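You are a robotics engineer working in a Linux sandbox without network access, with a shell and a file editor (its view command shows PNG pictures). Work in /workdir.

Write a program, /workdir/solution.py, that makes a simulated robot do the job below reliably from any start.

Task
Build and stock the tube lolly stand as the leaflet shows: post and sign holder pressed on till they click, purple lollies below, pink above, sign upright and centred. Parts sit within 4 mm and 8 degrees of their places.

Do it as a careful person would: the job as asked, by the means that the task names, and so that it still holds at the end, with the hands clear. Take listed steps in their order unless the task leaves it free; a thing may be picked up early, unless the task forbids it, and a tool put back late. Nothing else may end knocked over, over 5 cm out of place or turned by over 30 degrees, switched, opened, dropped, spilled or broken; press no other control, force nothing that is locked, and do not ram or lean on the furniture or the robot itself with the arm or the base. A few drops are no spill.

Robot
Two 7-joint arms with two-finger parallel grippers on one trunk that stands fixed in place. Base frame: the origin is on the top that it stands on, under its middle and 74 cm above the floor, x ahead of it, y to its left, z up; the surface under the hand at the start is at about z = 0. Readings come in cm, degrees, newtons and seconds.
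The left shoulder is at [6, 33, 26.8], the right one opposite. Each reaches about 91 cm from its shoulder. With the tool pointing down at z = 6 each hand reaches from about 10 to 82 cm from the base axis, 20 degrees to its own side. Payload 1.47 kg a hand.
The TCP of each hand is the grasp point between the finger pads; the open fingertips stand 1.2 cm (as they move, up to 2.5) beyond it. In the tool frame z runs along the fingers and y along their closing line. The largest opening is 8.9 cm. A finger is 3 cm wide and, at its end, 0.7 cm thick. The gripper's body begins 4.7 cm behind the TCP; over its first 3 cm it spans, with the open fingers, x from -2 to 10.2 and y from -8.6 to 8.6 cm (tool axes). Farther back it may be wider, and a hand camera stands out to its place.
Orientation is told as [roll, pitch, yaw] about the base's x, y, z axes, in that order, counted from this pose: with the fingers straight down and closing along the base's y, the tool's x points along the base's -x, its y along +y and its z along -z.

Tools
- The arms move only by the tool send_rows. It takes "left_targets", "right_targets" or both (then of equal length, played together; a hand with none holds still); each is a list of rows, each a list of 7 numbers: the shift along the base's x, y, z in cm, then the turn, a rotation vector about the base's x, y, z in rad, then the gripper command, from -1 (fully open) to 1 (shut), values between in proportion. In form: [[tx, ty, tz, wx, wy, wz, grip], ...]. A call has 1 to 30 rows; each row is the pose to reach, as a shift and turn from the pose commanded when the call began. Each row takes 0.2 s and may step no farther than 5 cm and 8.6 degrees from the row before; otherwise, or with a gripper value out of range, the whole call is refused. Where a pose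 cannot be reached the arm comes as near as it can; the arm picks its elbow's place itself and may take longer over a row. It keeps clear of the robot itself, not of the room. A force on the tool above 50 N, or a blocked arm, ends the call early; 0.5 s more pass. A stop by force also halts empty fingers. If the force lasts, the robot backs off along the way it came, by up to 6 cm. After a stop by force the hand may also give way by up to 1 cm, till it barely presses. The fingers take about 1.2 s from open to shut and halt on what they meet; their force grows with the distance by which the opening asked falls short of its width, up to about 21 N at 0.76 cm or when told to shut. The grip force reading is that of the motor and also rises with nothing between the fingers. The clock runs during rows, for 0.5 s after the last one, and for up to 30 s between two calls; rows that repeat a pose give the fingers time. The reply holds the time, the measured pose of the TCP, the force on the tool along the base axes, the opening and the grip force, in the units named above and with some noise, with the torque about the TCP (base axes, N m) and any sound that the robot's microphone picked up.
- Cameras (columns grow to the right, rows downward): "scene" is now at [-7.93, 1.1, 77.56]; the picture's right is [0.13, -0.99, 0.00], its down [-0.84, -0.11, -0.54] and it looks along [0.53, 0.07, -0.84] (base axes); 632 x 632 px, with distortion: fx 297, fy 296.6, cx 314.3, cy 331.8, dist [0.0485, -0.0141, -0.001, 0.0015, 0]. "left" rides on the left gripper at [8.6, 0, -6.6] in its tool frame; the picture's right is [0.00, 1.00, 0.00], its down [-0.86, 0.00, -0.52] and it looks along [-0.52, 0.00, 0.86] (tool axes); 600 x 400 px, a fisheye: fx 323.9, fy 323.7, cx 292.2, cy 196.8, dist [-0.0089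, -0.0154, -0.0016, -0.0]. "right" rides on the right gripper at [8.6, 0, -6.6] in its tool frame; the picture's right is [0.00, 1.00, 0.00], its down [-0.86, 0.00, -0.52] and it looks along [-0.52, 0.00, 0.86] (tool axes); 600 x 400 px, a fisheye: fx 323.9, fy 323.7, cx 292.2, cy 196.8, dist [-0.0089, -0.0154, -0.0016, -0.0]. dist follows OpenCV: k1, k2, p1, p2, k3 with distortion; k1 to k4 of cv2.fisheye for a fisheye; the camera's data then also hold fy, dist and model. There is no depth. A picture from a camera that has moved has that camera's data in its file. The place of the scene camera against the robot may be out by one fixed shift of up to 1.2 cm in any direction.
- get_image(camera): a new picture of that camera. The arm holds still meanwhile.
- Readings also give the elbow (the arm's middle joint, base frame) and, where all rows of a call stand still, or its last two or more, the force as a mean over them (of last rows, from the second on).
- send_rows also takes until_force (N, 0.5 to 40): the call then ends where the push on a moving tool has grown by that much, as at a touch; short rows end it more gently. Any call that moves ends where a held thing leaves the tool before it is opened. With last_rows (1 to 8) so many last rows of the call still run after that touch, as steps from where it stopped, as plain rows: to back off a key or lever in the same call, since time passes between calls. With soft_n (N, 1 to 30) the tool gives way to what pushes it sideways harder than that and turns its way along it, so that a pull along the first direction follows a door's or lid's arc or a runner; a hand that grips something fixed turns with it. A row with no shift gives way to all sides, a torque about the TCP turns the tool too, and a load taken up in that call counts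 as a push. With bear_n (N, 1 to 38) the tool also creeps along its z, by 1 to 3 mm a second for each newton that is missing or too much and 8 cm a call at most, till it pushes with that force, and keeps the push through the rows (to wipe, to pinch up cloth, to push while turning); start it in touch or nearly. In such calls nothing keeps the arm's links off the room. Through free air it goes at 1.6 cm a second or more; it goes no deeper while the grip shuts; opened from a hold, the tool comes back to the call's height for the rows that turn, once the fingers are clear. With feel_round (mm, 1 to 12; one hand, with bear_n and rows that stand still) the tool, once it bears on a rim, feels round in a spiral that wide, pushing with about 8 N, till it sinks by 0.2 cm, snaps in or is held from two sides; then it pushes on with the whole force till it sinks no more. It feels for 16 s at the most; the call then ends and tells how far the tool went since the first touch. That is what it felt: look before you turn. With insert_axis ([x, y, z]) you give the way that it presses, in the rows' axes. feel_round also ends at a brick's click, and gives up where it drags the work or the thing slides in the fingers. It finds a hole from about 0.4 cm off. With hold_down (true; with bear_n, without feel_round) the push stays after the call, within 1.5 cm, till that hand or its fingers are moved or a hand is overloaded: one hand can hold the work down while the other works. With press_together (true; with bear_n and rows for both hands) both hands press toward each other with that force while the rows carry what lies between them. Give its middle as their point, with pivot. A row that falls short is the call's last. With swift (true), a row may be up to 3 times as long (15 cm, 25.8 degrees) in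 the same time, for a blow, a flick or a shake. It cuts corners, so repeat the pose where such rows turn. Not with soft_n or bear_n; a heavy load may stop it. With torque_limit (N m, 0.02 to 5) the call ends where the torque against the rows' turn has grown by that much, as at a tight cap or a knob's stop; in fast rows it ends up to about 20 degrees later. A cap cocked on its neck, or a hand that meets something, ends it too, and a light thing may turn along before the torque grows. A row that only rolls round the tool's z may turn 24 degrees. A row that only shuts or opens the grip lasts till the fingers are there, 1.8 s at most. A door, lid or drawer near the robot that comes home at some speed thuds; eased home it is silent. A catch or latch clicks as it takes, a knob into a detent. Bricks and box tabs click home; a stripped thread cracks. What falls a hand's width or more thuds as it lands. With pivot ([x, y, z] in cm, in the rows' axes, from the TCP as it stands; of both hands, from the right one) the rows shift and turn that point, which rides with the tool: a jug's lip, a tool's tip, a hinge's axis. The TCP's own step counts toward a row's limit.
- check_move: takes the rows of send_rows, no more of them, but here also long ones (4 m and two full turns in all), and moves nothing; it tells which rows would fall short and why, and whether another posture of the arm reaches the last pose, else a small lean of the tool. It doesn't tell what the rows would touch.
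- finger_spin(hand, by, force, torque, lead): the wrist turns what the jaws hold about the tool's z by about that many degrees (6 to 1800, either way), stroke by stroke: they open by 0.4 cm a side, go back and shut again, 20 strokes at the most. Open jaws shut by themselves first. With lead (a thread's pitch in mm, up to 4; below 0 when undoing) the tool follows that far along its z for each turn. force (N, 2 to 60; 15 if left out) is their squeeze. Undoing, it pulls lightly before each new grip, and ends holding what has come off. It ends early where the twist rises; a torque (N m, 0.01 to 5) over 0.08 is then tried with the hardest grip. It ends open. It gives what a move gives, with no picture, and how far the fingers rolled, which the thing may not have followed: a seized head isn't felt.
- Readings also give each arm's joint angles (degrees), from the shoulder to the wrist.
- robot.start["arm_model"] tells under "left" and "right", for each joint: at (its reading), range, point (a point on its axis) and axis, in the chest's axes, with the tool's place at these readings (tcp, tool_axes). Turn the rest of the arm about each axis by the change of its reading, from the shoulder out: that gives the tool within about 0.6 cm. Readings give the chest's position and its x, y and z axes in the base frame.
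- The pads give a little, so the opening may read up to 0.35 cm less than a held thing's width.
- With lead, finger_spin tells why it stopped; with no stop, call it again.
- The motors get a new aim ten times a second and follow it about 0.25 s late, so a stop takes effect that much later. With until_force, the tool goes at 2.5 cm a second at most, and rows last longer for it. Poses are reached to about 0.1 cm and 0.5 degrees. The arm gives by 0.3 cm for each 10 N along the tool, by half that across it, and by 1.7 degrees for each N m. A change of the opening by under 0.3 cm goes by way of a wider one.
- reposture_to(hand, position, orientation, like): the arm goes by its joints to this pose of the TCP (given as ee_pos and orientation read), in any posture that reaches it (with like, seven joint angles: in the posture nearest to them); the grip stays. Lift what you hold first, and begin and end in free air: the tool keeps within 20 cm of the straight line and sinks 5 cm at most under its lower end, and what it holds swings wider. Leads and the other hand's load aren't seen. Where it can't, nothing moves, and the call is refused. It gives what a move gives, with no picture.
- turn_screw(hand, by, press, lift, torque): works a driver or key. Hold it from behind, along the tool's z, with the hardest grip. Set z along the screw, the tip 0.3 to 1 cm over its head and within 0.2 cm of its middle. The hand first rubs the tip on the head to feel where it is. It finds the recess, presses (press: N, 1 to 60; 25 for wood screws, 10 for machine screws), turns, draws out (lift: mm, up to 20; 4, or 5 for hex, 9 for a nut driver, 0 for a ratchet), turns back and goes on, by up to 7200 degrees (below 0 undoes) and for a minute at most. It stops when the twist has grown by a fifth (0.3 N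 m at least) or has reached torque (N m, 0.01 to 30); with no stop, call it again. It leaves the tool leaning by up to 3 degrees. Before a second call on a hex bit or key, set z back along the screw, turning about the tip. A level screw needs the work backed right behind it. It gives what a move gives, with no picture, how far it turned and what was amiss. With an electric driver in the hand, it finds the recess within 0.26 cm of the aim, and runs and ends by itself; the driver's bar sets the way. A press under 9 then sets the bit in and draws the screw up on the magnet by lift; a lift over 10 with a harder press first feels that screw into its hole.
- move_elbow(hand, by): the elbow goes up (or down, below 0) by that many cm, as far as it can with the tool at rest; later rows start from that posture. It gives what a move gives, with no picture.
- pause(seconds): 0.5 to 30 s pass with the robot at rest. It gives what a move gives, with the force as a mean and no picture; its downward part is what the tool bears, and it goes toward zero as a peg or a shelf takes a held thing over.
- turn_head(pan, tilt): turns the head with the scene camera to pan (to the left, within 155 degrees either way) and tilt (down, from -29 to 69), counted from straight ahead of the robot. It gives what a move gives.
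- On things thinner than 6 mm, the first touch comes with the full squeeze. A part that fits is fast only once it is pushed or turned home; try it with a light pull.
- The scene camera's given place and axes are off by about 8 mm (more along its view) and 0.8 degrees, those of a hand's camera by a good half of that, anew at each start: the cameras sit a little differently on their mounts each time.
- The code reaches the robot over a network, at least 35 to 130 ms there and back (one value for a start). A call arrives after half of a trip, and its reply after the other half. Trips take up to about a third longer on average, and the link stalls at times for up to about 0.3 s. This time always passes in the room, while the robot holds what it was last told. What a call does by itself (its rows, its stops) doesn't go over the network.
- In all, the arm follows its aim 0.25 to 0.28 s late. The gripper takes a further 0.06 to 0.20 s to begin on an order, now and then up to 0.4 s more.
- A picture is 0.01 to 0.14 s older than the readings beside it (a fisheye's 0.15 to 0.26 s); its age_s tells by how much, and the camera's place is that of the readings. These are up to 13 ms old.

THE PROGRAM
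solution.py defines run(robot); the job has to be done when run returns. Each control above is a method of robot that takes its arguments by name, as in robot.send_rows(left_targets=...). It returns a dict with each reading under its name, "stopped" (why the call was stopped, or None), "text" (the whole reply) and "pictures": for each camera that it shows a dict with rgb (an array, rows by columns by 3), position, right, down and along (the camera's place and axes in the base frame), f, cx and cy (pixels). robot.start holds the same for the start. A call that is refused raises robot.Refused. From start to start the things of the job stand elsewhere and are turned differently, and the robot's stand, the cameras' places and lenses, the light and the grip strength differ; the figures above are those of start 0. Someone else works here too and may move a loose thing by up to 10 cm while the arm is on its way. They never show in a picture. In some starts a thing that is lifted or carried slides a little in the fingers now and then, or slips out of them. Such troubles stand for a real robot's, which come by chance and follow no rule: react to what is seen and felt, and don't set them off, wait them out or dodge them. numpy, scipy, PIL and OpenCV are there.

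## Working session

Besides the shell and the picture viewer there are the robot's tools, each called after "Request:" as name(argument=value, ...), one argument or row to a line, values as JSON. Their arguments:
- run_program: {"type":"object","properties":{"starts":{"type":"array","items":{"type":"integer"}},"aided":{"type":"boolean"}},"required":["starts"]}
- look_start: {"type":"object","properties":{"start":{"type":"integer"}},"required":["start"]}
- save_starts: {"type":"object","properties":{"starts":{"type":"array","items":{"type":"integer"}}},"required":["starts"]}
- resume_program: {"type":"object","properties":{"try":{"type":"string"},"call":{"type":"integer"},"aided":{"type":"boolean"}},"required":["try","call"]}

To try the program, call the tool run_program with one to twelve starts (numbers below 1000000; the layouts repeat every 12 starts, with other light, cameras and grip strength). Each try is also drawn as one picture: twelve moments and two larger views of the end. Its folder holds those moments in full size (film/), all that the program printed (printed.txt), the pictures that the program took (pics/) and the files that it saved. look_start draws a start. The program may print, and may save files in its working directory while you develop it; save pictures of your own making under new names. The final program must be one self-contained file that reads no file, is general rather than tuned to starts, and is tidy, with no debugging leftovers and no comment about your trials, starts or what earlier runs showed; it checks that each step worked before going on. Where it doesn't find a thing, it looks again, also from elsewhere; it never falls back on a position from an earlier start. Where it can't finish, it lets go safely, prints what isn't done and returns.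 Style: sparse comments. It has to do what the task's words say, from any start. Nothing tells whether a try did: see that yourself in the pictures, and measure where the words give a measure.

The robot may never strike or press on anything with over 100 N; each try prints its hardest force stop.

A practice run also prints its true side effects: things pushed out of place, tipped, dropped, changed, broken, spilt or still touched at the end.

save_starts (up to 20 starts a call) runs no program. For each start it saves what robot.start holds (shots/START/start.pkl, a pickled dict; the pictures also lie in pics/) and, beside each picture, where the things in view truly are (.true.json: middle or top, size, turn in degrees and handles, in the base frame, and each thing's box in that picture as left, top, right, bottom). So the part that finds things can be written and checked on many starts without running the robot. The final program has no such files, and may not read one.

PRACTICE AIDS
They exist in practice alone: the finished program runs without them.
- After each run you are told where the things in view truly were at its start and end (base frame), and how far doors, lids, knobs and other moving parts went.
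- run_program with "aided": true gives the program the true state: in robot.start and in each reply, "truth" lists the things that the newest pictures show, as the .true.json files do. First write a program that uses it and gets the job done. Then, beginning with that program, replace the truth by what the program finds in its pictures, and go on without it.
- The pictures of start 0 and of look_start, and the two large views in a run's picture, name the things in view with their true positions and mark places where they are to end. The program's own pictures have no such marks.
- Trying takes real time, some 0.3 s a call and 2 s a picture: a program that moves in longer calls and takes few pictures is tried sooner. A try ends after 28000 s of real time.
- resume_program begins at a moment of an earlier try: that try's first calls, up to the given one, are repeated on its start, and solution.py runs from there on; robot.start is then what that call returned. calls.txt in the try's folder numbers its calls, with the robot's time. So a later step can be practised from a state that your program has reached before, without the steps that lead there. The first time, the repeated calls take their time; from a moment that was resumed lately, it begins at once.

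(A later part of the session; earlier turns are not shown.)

```bash
cd /workdir && cat src/c_vision.py
```

```text
# ---------------------------------------------------------------- pictures

def ramp(x, low, high):
    return np.clip((x - low) / (high - low), 0, 1)


def sample(image, uv):
    flat = np.asarray(uv, np.float32).reshape(-1, uv.shape[-2], 2)
    return cv2.remap(image, flat, None, cv2.INTER_LINEAR, borderMode=cv2.BORDER_CONSTANT)


class Camera:
    """What a run learns about one hand camera: the error of its mount and the table's colour in it."""

    def __init__(self):
        self.mount, self.tints = np.eye(4), []


class View:
    """A fisheye picture with its camera's place."""

    def __init__(self, picture, camera, screens):
        axes = np.array([picture[k] for k in ("right", "down", "along")], float).T
        self.told = frame(picture["position"], Rotation.from_matrix(axes).as_matrix())
        self.focal, self.centre = np.array([picture["f"], picture["fy"]]), np.array([picture["cx"], picture["cy"]])
        self.lens, self.camera, self.screens = [float(k) for k in picture["dist"][:4]], camera, screens
        self.rgb = np.asarray(picture["rgb"])[..., :3]
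        self.size = np.array(self.rgb.shape[1::-1])
        self.cache = {}

    @property
    def pose(self):
        return self.told @ self.camera.mount

    def bend(self, angle):
        a, k = np.minimum(angle, 1.3) ** 2, self.lens
        return 1 + a * (k[0] + a * (k[1] + a * (k[2] + a * k[3])))

    def pixels(self, local):
        radius = np.hypot(local[..., 0], local[..., 1]) + 1e-6
        angle = np.arctan2(radius, local[..., 2])
        scale = (angle * self.bend(angle) / radius)[..., None]
        return local[..., :2] * scale * self.focal.astype(local.dtype) + self.centre.astype(local.dtype)

    def project(self, points):
        return self.pixels(apply(inverse(self.pose), points))

    def rays(self, uv):
        m = (np.asarray(uv, float) - self.centre) / self.focal
        angle = bent = np.linalg.norm(m, axis=-1) + 1e-9
        for _ in range(5):
            angle = bent / self.bend(angle)
        return np.concatenate([m * (np.sin(angle) / bent)[..., None], np.cos(angle)[..., None]], -1) @ self.pose[:3, :3].T

    def shows(self, uv, border=4):
        return ((uv > border) & (uv < self.size - 1 - border)).all(-1) & (np.linalg.norm(uv - self.centre, axis=-1) < 315)

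    def kept(self, name, make):
        if name not in self.cache:
            self.cache[name] = make()
        return self.cache[name]

    def sharp(self):
        return self.kept("sharp", lambda: cv2.GaussianBlur(self.rgb.astype(np.float32), (0, 0), 0.7))

    def raw_tint(self):
        """Log of red over green, of blue over green, and of green."""
        def make():
            c = np.log(cv2.GaussianBlur(self.rgb.astype(np.float32), (0, 0), 1.0) + 4)
            return np.dstack([c[..., 0] - c[..., 1], c[..., 2] - c[..., 1], c[..., 1]])
        return self.kept("raw", make)

    def tint(self):
        return self.raw_tint() - np.median(self.camera.tints, 0).astype(np.float32)

    def learn_table(self):
        grid = np.mgrid[0:60:2, -44:56:2, 0:1].reshape(3, -1).T
        uv = self.project(grid)
        self.camera.tints.append(np.median(sample(self.raw_tint(), uv[self.shows(uv)])[0], 0))

    def colour(self, paint):
        """How much each pixel looks like that paint, from 0 to 1."""
        def make():
            red, blue, light = self.tint().transpose(2, 0, 1)
            lit = ramp(light, -2.4, -1.9)
            if paint == "teal":
                return ramp(-red, 0.12, 0.4) * ramp(-np.abs(blue - 0.03), -0.4, -0.25) * lit
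            if paint in ("purple", "pink"):
                hue = np.degrees(np.arctan2(blue, red))
                fit = ramp(hue, 41, 48) * ramp(-hue, -95, -80) if paint == "purple" else ramp(-hue, -47, -40) * ramp(hue, 10, 20)
                return fit * ramp(np.hypot(red, blue), 0.22, 0.5) * lit
            if paint == "wood":
                return ramp(red, 0.08, 0.16) * ramp(-blue, 0.06, 0.14) * ramp(-red, -0.6, -0.45) * lit
            if paint == "paper":
                return ramp(blue - red, 0.05, 0.11) * lit
            if paint == "wrapper":
                return ramp(blue + red, 0.03, 0.2) * ramp(blue, -0.04, 0.0) * lit
            plain = ((np.abs(red) < 0.09) & (np.abs(blue) < 0.12) & (light > -1)).astype(np.float32)
            yellow = cv2.GaussianBlur(-blue - red, (0, 0), 1.0)
            yellow -= cv2.blur(yellow * plain, (81, 81)) / (cv2.blur(plain, (81, 81)) + 0.05)
            return ramp(yellow, 0.025, 0.08) * ramp(-np.abs(red - 0.02), -0.15, -0.09) * ramp(-blue, 0.01, 0.05) * ramp(light, -1.3, -1)
        return self.kept(paint, lambda: make().astype(np.float32))

    def open_pixels(self):
        """1 where neither the fingers nor the robot's columns are in the picture."""
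        def make():
            uv = np.mgrid[0:self.size[1]:4, 0:self.size[0]:4][::-1].transpose(1, 2, 0) + 1.5
            rays, free = self.rays(uv).reshape(-1, 3), self.shows(uv, 0)
            for solid in in_line(self.screens, self.pose[:3, 3], rays):
                free &= np.isinf(solid.hit(self.pose[:3, 3], rays, 0.25)).reshape(free.shape)
            return cv2.resize(free.astype(np.float32), tuple(self.size))
        return self.kept("open", make)


# ---------------------------------------------------------------- fitting shapes to edges

class Edges:
    """The edges that a part should show in a view, and where the picture has them."""

    def __init__(self, view, kind, pose, reach, others=()):
        self.view, eye = view, view.pose[:3, 3]
        own = [s.moved(pose) for s in SHAPES[kind]]
        spacing = round(max(np.linalg.norm(own[0].centre - eye) / 70, 0.04 * own[0].half.max(), 0.2), 1)
        points, tangents, bevelled = (np.vstack(a) for a in zip(*(s.edges(eye, spacing) for s in own if s.paint)))
        ranges, sight = np.linalg.norm(points - eye, axis=1), unit(points - eye)
        solids = own + in_line(others, eye, sight)
        seen = view.shows(view.project(points), reach + 3) & (np.abs((tangents * sight).sum(1)) < 0.97)
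        for solid in solids:
            if solid.paint != "hole":
                seen &= solid.hit(eye, sight, -0.02) > ranges - 0.05
        for screen in in_line(view.screens, eye, sight):
            seen &= screen.hit(eye, sight, 0.08 + reach * 0.01) > ranges - 0.05
        points, tangents, bevelled, sight = points[seen], tangents[seen], bevelled[seen], sight[seen]

        # What lies just to either side of each edge tells whether it shows, and how.
        across = unit(np.cross(tangents, sight))
        beside = unit(np.vstack([points - 0.05 * across, points + 0.05 * across]) - eye)
        index, upness = (a.reshape(2, -1) for a in first_hit(solids, eye, beside))
        paint = np.array([s.paint or "" for s in solids] + [""])[index]
        shade = np.where(paint == "hole", -2, upness)
        paint = np.where(paint == "hole", "teal", paint)
        mine = (index < len(own)) & (paint != "")
        outline = paint[0] != paint[1]
        crease = ~outline & np.isin(paint[0], ("teal", "cream")) & (np.abs(shade[0] - shade[1]) > 0.45)
        flip = np.where(outline, ~mine[0], shade[1] > shade[0])
        keep = mine.any(0) & (outline | crease)

        points, across = bevelled[keep], (across * np.where(flip, -1, 1)[:, None])[keep]
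        self.local, self.outline = apply(inverse(pose), points), outline[keep]
        self.expected = view.project(points)
        along = unit(view.project(points + 0.01 * tangents[keep]) - self.expected)
        self.normal = along[:, ::-1] * (1, -1)
        self.normal *= np.sign(((view.project(points + 0.01 * across) - self.expected) * self.normal).sum(1))[:, None]
        self.weight, self.found = np.zeros(len(points)), self.expected
        if len(points):
            self.search(np.where(flip, paint[1], paint[0])[keep], reach)

    def search(self, paints, reach):
        step = 0.5 if reach < 8 else 1.0
        offsets = np.arange(-reach - 2, reach + 2.01, step)
        uv = self.expected[:, None] + offsets[:, None] * self.normal[:, None]
        along = self.normal[:, None, ::-1] * (1, -1)
        rgb = sum(sample(self.view.sharp(), uv + k * along) for k in (-1, 0, 1)) / 3
        slope = np.gradient(rgb, step, axis=1) / (rgb.mean((1, 2), keepdims=True) + 10)
        strength = np.where(self.outline[:, None], np.linalg.norm(slope, axis=2) / 1.7, -slope.mean(2))
        gate = np.ones_like(strength)
        for paint in set(paints):
            rows = paints == paint
            image = self.view.colour(paint)
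            inner, outer = (sample(image, uv[rows] + k * self.normal[rows, None]) for k in (-2.5, 2.5))
            floor = 0.15 * (paint == "cream")
            gate[rows] = np.maximum(np.where(self.outline[rows, None], inner - 0.8 * outer, inner), floor)
        merit = np.sqrt(np.clip(strength, 0, 0.25)) * gate * np.exp(-0.7 * (offsets / reach) ** 2)
        peak = (strength[:, 1:-1] >= strength[:, :-2]) & (strength[:, 1:-1] > strength[:, 2:])
        merit = merit[:, 1:-1] * peak * (np.abs(offsets[1:-1]) <= reach)
        i, j = np.arange(len(merit)), merit.argmax(1) + 1
        a, b, c = strength[i, j - 1], strength[i, j], strength[i, j + 1]
        offset = offsets[j] + step * np.clip((a - c) / (2 * (a - 2 * b + c) - 1e-9), -0.5, 0.5)
        self.found = self.expected + offset[:, None] * self.normal
        self.weight = ramp(b, 0.012, 0.05) * ramp(gate[i, j], 0.05, 0.5) * (merit.max(1) > 0)

    def misfit(self, pose, eye):
        uv = self.view.pixels(apply(inverse(eye) @ pose, self.local))
        return ((uv - self.found) * self.normal).sum(1)


class Fit:
    """Robust least squares of edge misfits. `scene(x)` lists (view, camera pose, kind, part pose)."""

    def __init__(self, scene, spread, reaches, others=(), on_round=None):
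        spread = np.append(spread, 0.4)  # the last unknown is by how many pixels blur swells an outline
        x = np.zeros(len(spread))
        for reach in reaches:
            if on_round:
                on_round(x[:-1])
            edges = [Edges(view, kind, pose, reach, others) for view, _, kind, pose in scene(x[:-1])]
            trust = np.concatenate([e.weight for e in edges])
            outline = np.concatenate([e.outline for e in edges])

            def misfit(y):
                return np.concatenate([e.misfit(pose, eye) for e, (_, eye, _, pose) in zip(edges, scene(y[:-1]))]) + y[-1] * outline

            r = misfit(x)
            jac = np.column_stack([(misfit(x + 1e-3 * d) - r) / 1e-3 for d in np.eye(len(x))])
            start, noise = x.copy(), max(1.0, reach / 2.5)
            for soft in np.geomspace(reach, max(0.5, reach / 5), 5):
                w = trust / (1 + ((r + jac @ (x - start)) / soft) ** 2) / noise ** 2
                info = jac.T @ (jac * w[:, None]) + np.diag(spread ** -2.0)
                x = start - np.linalg.solve(info, jac.T @ (w * r) + start / spread ** 2)
        agree = trust * np.exp(-0.5 * (misfit(x) / 1.0) ** 2)
        cuts = np.cumsum([len(e.weight) for e in edges])[:-1]
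        self.x, self.error = x[:-1], np.sqrt(np.diag(np.linalg.inv(info)))[:-1]
        self.count, self.agreeing = len(agree), agree.sum()
        self.support = self.agreeing / max(self.count, 25)
        self.each = [a.sum() / max(len(a), 15) for a in np.split(agree, cuts)]
        self.edges = edges


def middle_of(kind):
    """The middle of what is seen best of a part."""
    return np.mean([s.pose[:3, 3] for s in SHAPES[kind] if s.paint], 0)


def fit_part(views, kind, pose, spread, reaches, others=(), axes=None):
    """Refine a pose. `spread` is the doubt about shifts (cm) and turns (degrees) along `axes`, by default the base's."""
    about = frame(apply(pose, middle_of(kind)), axes)
    spread = np.array(spread, float)
    free, rest, eyes = spread > 0, inverse(about) @ pose, [v.pose for v in views]

    def place(x):
        full = np.zeros(6)
        full[free] = x
        return about @ twist(full) @ rest

    def scene(x):
        placed = place(x)
        return [(view, eye, kind, placed) for view, eye in zip(views, eyes)]

    fit = Fit(scene, spread[free], reaches, others)
    fit.pose = place(fit.x)
    return fit


def views_of(views, point, most=6):
    """The views that show a point best."""
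    def clear(view):
        uv = view.project(point)
        return view.shows(uv, 15) and sample(view.open_pixels(), uv[None])[0, 0] > 0.5
    return sorted(filter(clear, views), key=lambda v: np.linalg.norm(v.pose[:3, 3] - point))[:most]


def table_edge(views, side):
    """The y at which the first long line runs along the table on one side, or None."""
    ys, xs = side * np.arange(44, 80, 0.5), np.arange(14, 56, 1.0)
    grid = np.stack(np.broadcast_arrays(xs, ys[:, None], 0.0), -1)
    steps, counts = np.zeros((len(ys) - 2, len(xs))), np.full((len(ys) - 2, len(xs)), 1e-3)
    for view in views:
        uv = view.project(grid)
        light = sample(view.raw_tint()[..., 2], uv)
        seen = (sample(view.open_pixels(), uv) > 0.99) & (np.abs(view.pose[1, 3] - ys[:, None]) < 45)
        seen = seen[2:] & seen[:-2]
        steps += np.abs(light[2:] - light[:-2]) * seen
        counts += seen
    lines = np.nonzero(np.percentile(steps / counts, 35, axis=1) > 0.07)[0]
    return ys[lines[0] + 1] if len(lines) else None
```

```bash
cd /workdir && cat src/c_zsearch.py; cat /tmp/t9.py
```

```text
# ---------------------------------------------------------------- finding things

LOLLIES = ("purple", "pink")
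STOCK = {"leaflet": 1, "foot": 1, "tier": 1, "post": 1, "sign": 1, "tray": 2, "block": 1, "purple": 4, "pink": 4, "holder": 1}
FIXTURES = ("leaflet", "tray", "block", "rest")


def silhouette(view, solids, grow=2):
    mask = np.zeros(view.size[::-1], np.uint8)
    for solid in solids:
        uv = view.project(solid.edges(view.pose[:3, 3], 2.5)[0])
        if view.shows(uv, -30).any():
            cv2.fillConvexPoly(mask, cv2.convexHull(np.round(uv).astype(np.int32)), 1)
    return cv2.dilate(mask, np.ones((2 * grow + 1,) * 2, np.uint8))


@functools.cache
def probes(kind, count=90):
    """Points inside a part's main paint, and points a little outside it."""
    solids = [s for s in SHAPES[kind] if s.paint == SHAPES[kind][0].paint]
    if kind == "sign":
        solids = [box(11, 0.3, 4, 9), box(11, 0.3, 0, 2)]
    span = np.array([s.pose[:3, 3] + k * (np.abs(s.pose[:3, :3]) @ s.half + 2) for s in solids for k in (-1, 1)])
    points = np.random.default_rng(0).uniform(span.min(0), span.max(0), (30000, 3))
    away = distance_to(solids, points)
    inside, around = points[away < 0][:count], points[(away > 0.9) & (away < 1.8)]
    if kind in ("foot", "tier", "tray", "block"):
        inside, around = points[(away < 0) & (points[:, 2] < 1.8)][:count], around[(around[:, 2] > 0) & (around[:, 2] < 1)]
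    elif kind in ("sign", "leaflet"):
        around = around[np.abs(solids[0].local(around)[:, np.argmin(solids[0].half)]) < 0.5]
    return inside[np.argsort(inside[:, 2])], around[:count]


def rests(kind, fallen):
    """The ways a part may stand, or lie when it has fallen."""
    def turned(poses, period, step):
        return [upright(0, 0, 0, yaw) @ pose for pose in poses for yaw in range(0, period, step)]

    def lying(height, roll=0, slope=0):
        return frame((0, 0, height), turn("y", 90 - slope) @ turn("z", roll))

    if kind == "holder":
        return turned([frame((0, 0, 0.3))], 180, 20) + turned(
            [lying(0.8, 90, -2), lying(1.6, 90, -8), lying(0.8, 90, 15), lying(2.6, 90), lying(1.0, 0, 9), lying(2.0)], 360, 12)
    if kind in LOLLIES:
        return turned([lying(z, 0, slope) for z, slope in ((1.1, 0), (1.3, 15), (3.6, -20), (2.9, 0))], 360, 15) if fallen \
            else [frame((0, 0, z)) for z in (0.2, 1.8)]
    if kind == "post":
        return turned([lying(z, 0, slope) for z, slope in ((1.2, 0), (0.8, 10), (3.2, -10), (3, 0), (1, 25), (6, -22))], 360, 8) \
            if fallen else [frame((0, 0, 0.8))]
    if kind == "sign":
        leaning = [frame((0, 0, z), turn("x", lean)) for z, lean in ((0.2, 90), (2.2, 90), (0.2, 75), (2.4, 104), (0.2, 55), (0.2, 35))]
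        return turned(leaning, 360, 8) if fallen else turned([frame((0, 0, 0.6))], 180, 6)
    if kind == "tier" and fallen:
        return turned([frame((0, 0, 5.7 * np.sin(np.radians(lean))), turn("y", lean)) for lean in (12, 25, 45)], 360, 20) \
            + [frame((0, 0, 2.2)), frame((0, 0, 2.4), turn("y", 180))]
    if kind == "leaflet":
        return [upright(0, 0, 0, yaw) for yaw in range(-15, 16, 3)]
    return turned([np.eye(4)], {"tray": 90, "block": 360}.get(kind, 1), 10)


def floor_under(point, solids):
    """Height of what a thing at this point stands on."""
    start = point + 0.5 * UP
    drops = [s.hit(start, -UP[None])[0] for s in solids]
    return max([0.0] + [start[2] - d for d in drops if d > 0])


def fit_standing(views, kind, pose, others, doubt=0.5, reaches=(8, 4, 2)):
    pose = upright(*pose[:2, 3], pose[2, 3] if kind in ("post", "sign") else floor_under(pose[:3, 3], others), yaw_of(pose))
    return fit_part(views, kind, pose, (doubt, doubt, 0, 0, 0, 0 if kind in LOLLIES else 14 * doubt), reaches, others)


def fit_loose(views, kind, pose, others, doubt=0.5, reaches=(9, 5, 3, 2)):
    spread = doubt * np.array([1, 1, 1, 16, 16, 0 if kind in LOLLIES else 16])
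    return fit_part(views, kind, pose, spread, reaches, others, pose[:3, :3])


def best_spin(fitter, views, kind, pose, others):
    """Fit a part whose turn about its own axis is not known."""
    def best(start, yaws, reaches):
        return max((fitter(views, kind, start @ upright(0, 0, 0, yaw), others, 0.4, reaches) for yaw in yaws), key=lambda f: f.agreeing)

    if kind == "post":
        return best(fitter(views, kind, pose, others).pose, range(0, 180, 30), (3, 2))
    if kind in ("foot", "tier"):
        plate = fitter(views, kind + " plate", pose, others).pose
        return best(best(plate, range(0, 90, 10), (5, 2)).pose, (0, 90), (2,))
    return fitter(views, kind, pose, others)


def wrapper_seen(views, pose):
    """How well the views show a lolly's printed wrapper where the pose puts it."""
    points = apply(pose, [(x, 0.5 * y, z) for z in np.arange(0.8, 4.3, 0.4) for x in (-0.4, 0.4) for y in (-1, 0, 1)])
    return np.mean([sample(v.colour("wrapper"), v.project(points)).mean() for v in views])


class Search:
    """Finds parts by the share of the views that see their paint in each half-centimetre cell."""

    CELL = 0.5

    def __init__(self, views, low, high):
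        self.views, self.corner = views, np.r_[low, 0.25]
        self.size = (*np.ceil((np.asarray(high) - low) / self.CELL).astype(int), 32)
        cells = np.indices(self.size, np.float32).reshape(3, self.size[0], -1).transpose(1, 2, 0)
        cells = cells * np.float32(self.CELL) + self.corner.astype(np.float32)
        self.maps = []
        for view in views:
            back = inverse(view.pose).astype(np.float32)
            self.maps.append(np.round(view.pixels(cells @ back[:3, :3].T + back[:3, 3])).astype(np.int16))

    def share(self, paint, known):
        """Pixels that known things of that paint account for have no vote."""
        total = np.zeros((*self.maps[0].shape[:2], 2), np.float32)
        for view, uv in zip(self.views, self.maps):
            spare = 1 - silhouette(view, [s for s in known if s.paint in (paint, "paper")])
            beside_fingers = ramp(view.tint()[..., 2], -1.6, -1.2) * (paint not in ("paper", "cream"))
            vote = view.colour(paint) * np.maximum(view.open_pixels(), beside_fingers) * spare
            ballots = np.dstack([vote, np.maximum(vote, view.open_pixels() * np.maximum(spare, 0.15))])
            total += cv2.remap(ballots.astype(np.float32), uv, None, cv2.INTER_NEAREST)
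        return (total[..., 0] / (total[..., 1] + 0.7)).reshape(self.size)

    def guesses(self, kind, share, poses, most):
        """Each pose, slid over the table, is scored by its paint inside less its paint around."""
        inside, around = probes(kind)
        anchor = inside[np.linalg.norm(inside - inside.mean(0) - 0.3 * UP, axis=1).argmin()]
        seeds_at = [np.argwhere(share[:, :, level] > 0.2) for level in range(self.size[2])]
        found = []
        for pose in poses:
            origin = apply(pose, anchor)
            seeds = seeds_at[int(np.clip(round((origin[2] - self.corner[2]) / self.CELL), 0, self.size[2] - 1))]
            score = np.zeros(len(seeds))
            for points, sign in ((inside, 1), (around, -1)):
                cells = np.round((apply(pose, points) - (*origin[:2], self.corner[2])) / self.CELL).astype(int)
                cells = cells[(cells[:, 2] >= 0) & (cells[:, 2] < self.size[2])]
                i, j = (np.clip(seeds[:, None, k] + cells[:, k], 0, self.size[k] - 1) for k in (0, 1))
                score += sign * share[i, j, cells[:, 2]].sum(1) / max(len(cells), 1)
            for k in np.argsort(-score)[:3 if len(poses) > 20 else 100]:
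                if score[k] > 0.1:
                    found.append((score[k], shifted(pose, (*(seeds[k] * self.CELL + self.corner[:2] - origin[:2]), 0))))
        found = sorted(found, key=lambda f: -f[0])[:600]
        if kind in LOLLIES and len(poses) > 20:
            found = sorted(((s + wrapper_seen(self.views_of(kind, p), p) - 0.2, p) for s, p in found[:100] if self.views_of(kind, p)),
                           key=lambda f: -f[0])
        chosen = []
        for score, pose in found:
            if score > 0.6 * found[0][0] and len(chosen) < most and all(differ(kind, pose, other, 1.2, 20) for _, other in chosen):
                chosen.append((score, pose))
        return chosen

    def views_of(self, kind, pose):
        return views_of(self.views, apply(pose, middle_of(kind)), 5)

    def find(self, kind, known):
        """The fit that best accounts for paint that the known things leave over, or None."""
        share, fits = self.share(SHAPES[kind][0].paint, known), []
        for fallen in (False, True) if kind in ("tier", "post", "sign", *LOLLIES) else (False,):
            for score, pose in self.guesses(kind, share, rests(kind, fallen), 8 if fallen or kind == "holder" else 2):
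                views = self.views_of(kind, pose)
                if len(views) > 1:
                    fit = best_spin(fit_standing if lean_of(pose) < 1 else fit_loose, views, kind, pose, known)
                    fit.merit = fit.support + 0.5 * score
                    fits.append(fit)
                    print_debug(kind, fallen, score, fit)
            if any(f.support > 0.45 for f in fits):
                break
        return max((f for f in fits if f.support > (0.1 if kind in FIXTURES else 0.25)), key=lambda f: f.merit, default=None)


def differ(kind, a, b, distance, degrees):
    """Whether two poses of a part are apart by more than that, its symmetry aside."""
    turned = a[:3, :3].T @ b[:3, :3]
    spin = 0 if kind in LOLLIES else abs(wrap(yaw_of(turned), 180))
    return np.linalg.norm(apply(a, middle_of(kind)) - apply(b, middle_of(kind))) > distance or max(lean_of(turned), spin) > degrees


def calibrate(views, parts, reaches, others=()):
    """Fit the cameras' mounts together with the places of parts that stand flat."""
    cameras = list(dict.fromkeys(v.camera for v in views))
    mounts = [c.mount for c in cameras]
    pairs = [(v, i) for i, part in enumerate(parts) for c in cameras
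             for v in views_of([v for v in views if v.camera is c], part.pose[:3, 3], 9)]

    def unpack(x):
        return ({c: m @ twist(x[6 * i:6 * i + 6]) for i, (c, m) in enumerate(zip(cameras, mounts))},
                [p.pose @ upright(a, b, 0, yaw) for p, (a, b, yaw) in zip(parts, x[6 * len(cameras):].reshape(-1, 3))])

    def scene(x):
        mount, poses = unpack(x)
        return [(v, v.told @ mount[v.camera], parts[i].kind, poses[i]) for v, i in pairs]

    def adopt(x):
        for camera, mount in unpack(x)[0].items():
            camera.mount = mount

    fit = Fit(scene, [0.4, 0.4, 0.4, 0.6, 0.6, 0.6] * len(cameras) + [1, 1, 5] * len(parts), reaches, others, adopt)
    adopt(fit.x)
    for part, pose in zip(parts, unpack(fit.x)[1]):
        part.pose = pose
    return fit
exec(open('/workdir/dev/lib.py').read())
import sys
DBG=os.environ.get('DBG','').split(',')
def print_debug(kind,fallen,score,fit):
    if kind in DBG: print('      ',kind,fallen,'%.2f %.2f'%(score,fit.support),fit.count,centre(kind,fit.pose),round(lean_of(fit.pose)),round(yaw_of(fit.pose)))
for s in map(int,sys.argv[1:]):
    cams={h:Camera() for h in HANDS};V=logviews('006_start%d'%s,cams);t=time.time()
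    lo,hi=(-10,table_edge(V,-1)),(70,table_edge(V,1))
    S=Search(V,lo,hi);P=[]
    for k in ('foot','tier'):
        P.append(Part(k+' plate',S.guesses(k,S.share('teal',[x for p in P for x in p.solids()]),rests(k,False),1)[0][1]))
    calibrate(V,P,(14,8,4));S=Search(V,lo,hi);P=[];out=[];t1=time.time()
    for k,n in STOCK.items():
        for i in range(n):
            f=S.find(k,[x for p in P for x in p.solids()])
            if f is None: out.append('%s MISSING'%k);continue
            P.append(Part(k,f.pose));e=err(V,k,f.pose)
            if k=='sign': P.append(Part('rest',shifted(f.pose,(0,0,-.6))))
            bad=e is None or np.abs(e[:3]).max()>(1.2 if k=='leaflet' else .25) or np.abs(e[3:]).max()>4
            out.append('%s %.2f%s'%(k[:4],f.support,' %s'%(e if e is not None else centre(k,f.pose)) if bad else ''))
    print(s,'t %.0f %.0f'%(t1-t,time.time()-t1),'; '.join(out))
    pickle.dump(({h:c.mount for h,c in cams.items()},[(p.kind,p.pose) for p in P]),open('/tmp/cal%d.pkl'%s,'wb'))
```

```bash
cd /workdir && cat src/d_motion.py src/e_arm.py
```

```text
# ---------------------------------------------------------------- robot model

CAMERA_AT = np.array([8.6, 0.0, -6.6])
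CAMERA_PITCH = 31.2


def tool_axes(yaw, pitch=0.0):
    """Tool whose camera faces `yaw`; a positive pitch swings the fingers back towards the camera."""
    return turn("z", yaw) @ turn("y", pitch) @ TOOL_DOWN


def viewpoint(target, yaw, pitch, distance):
    """Tool pose from which the hand camera has `target` in the middle of its picture."""
    axes = tool_axes(yaw, pitch)
    along = axes @ turn("y", -CAMERA_PITCH)[:, 2]
    return frame(np.asarray(target, float) - distance * along - axes @ CAMERA_AT, axes)


def fingertip(width):
    """How far the fingertips stand beyond the TCP."""
    return np.sqrt(5.5 ** 2 - (width / 2 - 0.9) ** 2) - 3.0


def gripper_balls(width):
    """The gripper as balls (x, y, z, radius) in the tool frame."""
    tip, half = fingertip(width), width / 2
    knee = np.array([np.interp(width, [0, 4.5, 8.9], v) for v in ([4.4, 6.4, 7.8], [-4.2, -5.1, -6.6])])
    root = np.array([half + 1.1, tip - 4.5])
    balls = []
    for side in (-1, 1):
        balls += [(x, side * (half + 0.35), tip - z, 0.36) for x in (-1.2, -0.6, 0, 0.6, 1.2) for z in (0.35, 0.9)]
        balls += [(x, side * (half + 0.65), tip - z, 0.68) for x in (-0.95, 0, 0.95) for z in (1.65, 2.6, 3.6)]
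        for t in np.linspace(0, 1, 5):
            y, z = root + t * (knee - root)
            balls += [(x * (1 - t), side * y, z, 0.95) for x in (-0.7, 0.7)]
    balls += [(x, y, -6.0, 1.5) for x in (-1, 1) for y in (-4, -2, 0, 2, 4)]
    balls += [(0, y, -8.8, 3.2) for y in (-2.4, 0, 2.4)]
    balls += [(0, y, -12.5, 3.9) for y in (-1.4, 1.4)]
    balls += [(0, 0, -17, 5.2), (-3.8, 0, -9, 2.3), (-3.8, 0, -11, 2.3), (6, 0, -10.5, 1.5)]
    balls += [(9.0, y, -7.8, 2.1) for y in (-0.8, 0.8)]
    return np.array(balls)


class Chain:
    """Kinematics of one arm, for batches of joint angles in degrees."""

    # Balls round the right arm's links when it points straight up: link, place from the shoulder, radius.
    LINKS = np.array(
        [(1, 0, 0, 0, 5.5), (2, 0, 7, 0, 5.3), (2, 0, 8, 6, 4.7), (2, 0, 6.5, 12, 4.9), (2, 0, 1.5, 14, 5),
         (2, 0, 0, 19, 4.8), (3, 2, 0, 24, 5), (3, 5.2, 0, 29.3, 5.5), (4, 5.2, -7, 29.3, 5.2), (4, 2, -8, 35, 4.5),
         (4, -1, -6.5, 40, 4.7), (4, -2.5, -1.5, 42, 4.8), (4, -2.5, 0, 47, 4.5), (5, -2.5, 0, 52, 4.5),
         (5, -2.5, 3, 57, 4.6), (5, -2.5, 5.5, 63.5, 4.6), (6, -2.5, -1, 63.5, 4.8), (6, -10.1, 0, 62, 4.8),
         (6, -10.1, 0, 67, 4.5)])

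    def __init__(self, start, hand):
        model, chest = start["arm_model"][hand], np.array(start["chest position"], float)
        self.at, self.limits = np.array(model["at"], float), np.array(model["range"], float)
        self.points, self.axes = np.array(model["point"]) + chest, unit(np.array(model["axis"], float))
        self.cross = np.array([np.cross(np.eye(3), a) for a in self.axes])
        self.tool = frame(np.array(model["tcp"]) + chest, Rotation.from_matrix(np.array(model["tool_axes"]).T).as_matrix())
        self.shoulder, self.sense = self.points[0], np.sign(self.axes[0, 2])
        stretched = self.links(np.zeros((1, 7)))[0]
        self.ball_link = self.LINKS[:, 0].astype(int) - 1
        self.ball_at = np.array([inverse(stretched[j]) @ np.r_[self.shoulder + b[1:4] * (1, self.sense, 1), 1]
                                 for j, b in zip(self.ball_link, self.LINKS)])

    def links(self, q):
        angle = np.radians(q - self.at)[..., None, None]
        rotation = np.eye(3) + np.sin(angle) * self.cross + (1 - np.cos(angle)) * (self.cross @ self.cross)
        m = np.zeros((len(q), 7, 4, 4))
        m[..., :3, :3], m[..., 3, 3] = rotation, 1
        m[..., :3, 3] = self.points - np.einsum("njab,jb->nja", rotation, self.points)
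        for j in range(1, 7):
            m[:, j] = m[:, j - 1] @ m[:, j]
        return m

    def forward(self, q):
        return self.links(np.atleast_2d(q))[:, 6] @ self.tool

    def balls(self, q, tool_balls):
        """Centres of the links' balls and of the balls that ride on the tool."""
        m = self.links(q)
        tool = m[:, 6] @ self.tool
        return (np.einsum("nbij,bj->nbi", m[:, self.ball_link], self.ball_at)[..., :3],
                np.einsum("nij,bj->nbi", tool[:, :3, :3], tool_balls[:, :3]) + tool[:, None, :3, 3])

    def solve(self, poses, seed=None):
        """Elbow-up joint angles for tool poses, and which of them are reached inside the limits."""
        poses = np.asarray(poses).reshape(-1, 4, 4)
        if seed is None:
            q = np.tile([0.0, -10, 0, 110, 0, 70, 0], (len(poses), 1))
            wrist = poses[:, :3, 3] - 22 * poses[:, :3, 2] - self.shoulder
            q[:, 0] = self.sense * np.degrees(np.arctan2(wrist[:, 1], wrist[:, 0]))
            spin = np.swapaxes(self.forward(q)[:, :3, :3], 1, 2) @ poses[:, :3, :3]
            roll = np.arctan2(spin[:, 1, 0] - spin[:, 0, 1], spin[:, 0, 0] + spin[:, 1, 1])
            q[:, 6] = np.degrees(roll) * np.sign(self.axes[6] @ self.tool[:3, 2])
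        else:
            q = np.broadcast_to(seed, (len(poses), 7)).copy()
        miss, busy = np.ones(len(q)), np.arange(len(q))
        for _ in range(40):
            m = self.links(q[busy])
            tool = m[:, 6] @ self.tool
            error = np.c_[(poses[busy, :3, 3] - tool[:, :3, 3]) / 30,
                          rotvec(poses[busy, :3, :3] @ np.swapaxes(tool[:, :3, :3], 1, 2))]
            axes = np.einsum("njab,jb->nja", m[..., :3, :3], self.axes)
            pivots = np.einsum("njab,jb->nja", m[..., :3, :3], self.points) + m[..., :3, 3]
            jac = np.concatenate([np.cross(axes, tool[:, None, :3, 3] - pivots) / 30, axes], 2)
            if seed is None:
                jac[:, 2] = 0
            step = jac @ np.linalg.solve(np.swapaxes(jac, 1, 2) @ jac + 2e-4 * np.eye(6), error[..., None])
            step = np.degrees(step[..., 0])
            miss[busy] = np.linalg.norm(error, axis=1)
            q[busy] += step * np.minimum(1, 25 / (np.abs(step).max(1, keepdims=True) + 1e-9))
            busy = busy[miss[busy] > 3e-4]
            if not len(busy):
                break
        if seed is None:
            q[:, [0, 4, 6]] = wrap(q[:, [0, 4, 6]])
        inside = ((q > self.limits[:, 0] + 5) & (q < self.limits[:, 1] - 5)).all(1)
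        return q, inside & (miss < 2e-3)



# ---------------------------------------------------------------- moving

class Setback(Exception):
    """A step went wrong; the state of things has to be looked at again."""


class Table:
    """The things found so far, and the room round them."""

    def __init__(self):
        self.parts, self.columns = [], []
        self.right, self.left, self.back = -47.5, 55.0, 66.0

    def all(self, kind):
        return [p for p in self.parts if p.kind == kind]

    def solids(self, but=()):
        return [s for p in self.parts if p not in but for s in p.solids() if s.paint != "hole"]

    def walls(self):
        """Whatever lies beyond the table's edges counts as wall."""
        return [box(300, 100, 0, 150, y=self.right - 50), box(300, 100, 0, 150, y=self.left + 50),
                box(100, 300, 0, 150, x=self.back + 50)]


def least_gap(solids, centres, radii, enough=8.0):
    """For each row of balls, its distance from the nearest solid."""
    least = np.full(len(centres), enough)
    for solid in solids:
        rough = np.abs(centres - solid.pose[:3, 3]) - np.abs(solid.pose[:3, :3]) @ solid.half
        rows, balls = np.nonzero(rough.max(-1) - radii < least[:, None])
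        np.minimum.at(least, rows, solid.distance(centres[rows, balls]) - radii[balls])
    return least


def outline_points(kind):
    points = np.vstack([s.edges(np.array([40.0, 3, 5]), 1.5)[0] for s in SHAPES[kind] if s.paint != "hole"])
    return points[np.unique(np.round(points / 0.8), axis=0, return_index=True)[1]]


class Link:
    """Calls the robot and keeps its latest readings."""

    def __init__(self, robot):
        self.robot, self.state, self.clicks = robot, robot.start, 0

    def call(self, name, **arguments):
        try:
            reply = getattr(self.robot, name)(**arguments)
        except self.robot.Refused as why:
            raise Setback(f"{name} was refused: {why}")
        if "clock" in reply:
            self.state = reply
            self.clicks += "click" in reply["text"].lower()
        return reply


class Arm:
    WIDEST = 8.9

    def __init__(self, link, hand, table):
        self.link, self.hand, self.table = link, hand, table
        self.chain, self.camera = Chain(link.state, hand), Camera()
        self.other, self.grip, self.held, self.hold = None, -1.0, None, None
        self.rest = frame((41, self.chain.shoulder[1], 40), tool_axes(180))
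        self.rest_joints = self.chain.solve(self.rest)[0]
        table.columns.append(cylinder(5, 0, 31, None, *self.chain.shoulder[:2]))

    def reading(self, name):
        return np.array(self.link.state[f"{self.hand}_{name}"], float)

    @property
    def tool(self):
        return frame(self.reading("ee_pos"),
                     Rotation.from_euler("xyz", self.reading("orientation"), degrees=True).as_matrix() @ TOOL_DOWN)

    @property
    def joints(self):
        return self.reading("joint angles")

    @property
    def width(self):
        return float(self.reading("width"))

    def load(self):
        """The held part as balls in the tool frame."""
        points = apply(self.hold, outline_points(self.held.kind)) if self.held else np.zeros((0, 3))
        return np.c_[points, np.full(len(points), 0.1)]

    def body(self, resting=False):
        """The arm's links and gripper as ball centres and radii."""
        balls = np.vstack([gripper_balls(self.width), self.load()])
        links, tool = self.chain.balls(self.rest_joints if resting else self.joints[None], balls)
        return np.vstack([links[0], tool[0]]), np.r_[Chain.LINKS[:, 4], balls[:, 3]]

    def tool_gap(self, poses, balls, but=()):
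        """Room round the gripper at these poses. Fingertips may come nearer to things than the rest."""
        poses = np.asarray(poses).reshape(-1, 4, 4)
        centres = np.einsum("nij,bj->nbi", poses[:, :3, :3], balls[:, :3]) + poses[:, None, :3, 3]
        radii = balls[:, 3] + 0.25 * np.maximum(balls[:, 3] - 0.7, 0)
        room = self.table.solids((*but, self.held)) + self.table.walls() + TRUNK
        return np.minimum(least_gap(room, centres, radii), (centres[..., 2] - radii).min(1) + 0.3)

    def link_gap(self, q, balls, other_resting=False):
        """Room round the links at these joint angles, and between this arm and itself or the other."""
        links, tool = self.chain.balls(q, balls)
        radii = Chain.LINKS[:, 4]
        least = least_gap(self.table.solids([self.held]) + TRUNK, links[:, 5:], radii[5:]) - 1
        least = np.minimum(least, least_gap(self.table.walls(), links[:, 4:], radii[4:]))
        least = np.minimum(least, (links[:, 5:, 2] - radii[5:]).min(1) - 1)
        big = (balls[:, 3] > 0.9) | (np.arange(len(balls)) % 4 == 0)
        outer, outer_radii = np.concatenate([links[:, 15:], tool[:, big]], 1), np.r_[radii[15:], balls[big, 3]]
        least = np.minimum(least, least_gap(self.table.columns, outer, outer_radii) - 0.7)
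        own = np.linalg.norm(outer[:, :, None] - links[:, None, :6], axis=-1) - outer_radii[:, None] - radii[:6]
        least = np.minimum(least, own.min((1, 2)) - 0.7)
        centres, sizes = self.other.body(other_resting)
        keep = (sizes > 0.9) | (np.arange(len(sizes)) % 4 == 0)
        mine, my_radii = np.concatenate([links[:, 6:15], outer], 1), np.r_[radii[6:15], outer_radii]
        apart = cdist(mine.reshape(-1, 3), centres[keep]) - sizes[keep]
        return np.minimum(least, (apart.min(1).reshape(len(q), -1) - my_radii).min(1) - 1.5)

    def rows(self, rows, **options):
        reply = self.link.call("send_rows", **{f"{self.hand}_targets": [[*map(float, r), self.grip] for r in rows]}, **options)
        self.check_hold()
        return reply

    def check_hold(self):
        if self.held:
            self.held.pose = self.tool @ self.hold
            if self.width < self.held_width - max(0.2, 0.25 * self.held_width):
                part, self.held = self.held, None
                part.lost = True
                raise Setback(f"the {part.kind} slipped out of the fingers")

    def glide(self, goal, step=2.5, **options):
        """Straight to a pose. Returns why the move was stopped, if it was."""
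        while True:
            start = self.tool
            distance, angle = gap(start, goal)
            count = max(1, int(np.ceil(max(distance / step, angle / min(7.5, 3 * step)))))
            whole = np.r_[goal[:3, 3] - start[:3, 3], rotvec(goal[:3, :3] @ start[:3, :3].T)]
            stopped = self.rows([whole * (i + 1) / count for i in range(min(count, 30))], **options)["stopped"]
            if stopped or count <= 30 or gap(self.tool, goal)[0] > distance - 5 * step:
                return stopped

    def reach(self, goal, step=2.5, within=0.3, **options):
        """Straight to a pose through free air, and there to within so many cm."""
        for _ in range(4):
            distance, angle = gap(self.tool, goal)
            if distance < within and angle < 8 * within:
                return
            stopped = self.glide(goal, step, **options)
            if stopped:
                raise Setback(f"the {self.hand} hand was stopped on its way: {stopped}")
        distance, angle = gap(self.tool, goal)
        if distance > within + 0.15 or angle > 8 * within + 1:
            raise Setback(f"the {self.hand} hand fell short by {distance:.1f} cm and {angle:.0f} degrees")

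    def open_to(self, width):
        self.held, self.grip = None, float(np.clip(1 - 2 * width / self.WIDEST, -1, 1))
        self.rows([np.zeros(6)] * 2)

    def hop(self, q):
        """By the joints, in stretches short enough to stay near the straight line."""
        start = self.joints
        for pieces in range(1, 7):
            places = self.chain.forward(np.linspace(start, q, 6 * pieces + 1))[:, :3, 3]
            bows = np.vstack([places[i:i + 7] - np.linspace(places[i], places[i + 6], 7) for i in range(0, 6 * pieces, 6)])
            if np.linalg.norm(bows, axis=1).max() < 12 and bows[:, 2].min() > -3:
                break
        for stop in np.linspace(start, q, pieces + 1)[1:]:
            pose = self.chain.forward(stop)[0]
            angles = Rotation.from_matrix(pose[:3, :3] @ TOOL_DOWN).as_euler("xyz", degrees=True)
            reply = self.link.call("reposture_to", hand=self.hand, position=pose[:3, 3].tolist(),
                                   orientation=angles.tolist(), like=stop.tolist())
            self.check_hold()
            if reply["stopped"] or gap(self.tool, pose)[0] > 2:
                raise Setback(f"the {self.hand} arm did not get to its posture: {reply['stopped']}")

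    def route(self, goal):
        """A way up, across by the joints and down to the goal that has room; None if there is none."""
        balls, here = np.vstack([gripper_balls(self.width), self.load()]), self.tool

        def room(q):
            return np.minimum(self.tool_gap(self.chain.forward(q), balls), self.link_gap(q, balls))

        def climb(pose, seed):
            """Poses on the way up from a pose, straight or along the tool, with their joint angles."""
            found = []
            for way in (UP, -pose[:3, 2]) if pose[2, 2] > -0.97 else (UP,):
                poses = [shifted(pose, way * h) for h in range(0, 33, 2)]
                q, fine = self.chain.solve(poses, seed)
                gaps = room(q)
                fine = np.logical_and.accumulate(fine & (gaps > min(gaps[0] - 0.1, 0.8)))
                fine[0] |= seed is not None
                found += [(2 * i, poses[i], q[i], gaps[i]) for i in range(0, 17, 2) if fine[i]]
            return found

        def passage(*stops):
            legs = [np.linspace(a, b, 3 + int(np.abs(b - a)[:6].max() / 3 + abs(b - a)[6] / 12)) for a, b in zip(stops, stops[1:])]
            return room(np.vstack(legs)).min()

        pairs = sorted(itertools.product(climb(here, self.joints), climb(goal, None)),
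                       key=lambda p: max(p[0][0], p[1][0]) + 0.3 * (p[0][0] + p[1][0]))
        best, least = None, min([1.0] + [max(p[k][3] for p in pairs) - 0.2 for k in (0, 1) if pairs])
        for detour in (False, True):
            for a, b in pairs[::5] if detour else pairs:
                for via in self.detours(a[2], b[2]) if detour else [()]:
                    if least < min(a[3], b[3], 2.5) and passage(a[2], *via, b[2]) > least:
                        best, least = (a[1], [*via, b[2]]), passage(a[2], *via, b[2])
            if best:
                return best

    def detours(self, a, b):
        """Postures high over the table in which the arm can swing and the hand can roll."""
        for away in (36, 48):
            q = self.chain.solve(frame((*(self.chain.shoulder[:2] + (away, 0)), 42), tool_axes(180)))[0][0]
            for share in ((0.5,), (0.15, 0.85)):
                yield [np.r_[a[0] + t * (b[0] - a[0]), q[1:6], a[6] + t * (b[6] - a[6])] for t in share]
            yield [np.r_[q[:6], a[6]], np.r_[q[:6], b[6]]]

    def try_travel(self, goal, within=0.3):
        distance, angle = gap(self.tool, goal)
        if distance > 0.5 or angle > 2:
            route = self.route(goal)
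            if route is None:
                return False
            self.reach(route[0], within=1.0)
            for q in route[1]:
                self.hop(q)
        self.reach(goal, within=within)
        return True

    def travel(self, goal, within=0.3):
        """Go to a pose, if need be after the other arm has made way."""
        if not (self.try_travel(goal, within) or self.other.try_travel(self.other.rest) and self.try_travel(goal, within)):
            raise Setback(f"there is no free way for the {self.hand} arm")

    def look(self):
        picture = self.link.call("get_image", camera=self.hand)["pictures"][self.hand]
        centres, radii = self.other.body()
        limbs = [cylinder(r, z - r, z + r, None, x, y) for (x, y, z), r in zip(centres, radii) if r > 2]
        screens = finger_solids(self.tool, self.width) + finger_solids(self.other.tool, self.other.width)
        return View(picture, self.camera, screens + limbs + self.table.columns + TRUNK)
```

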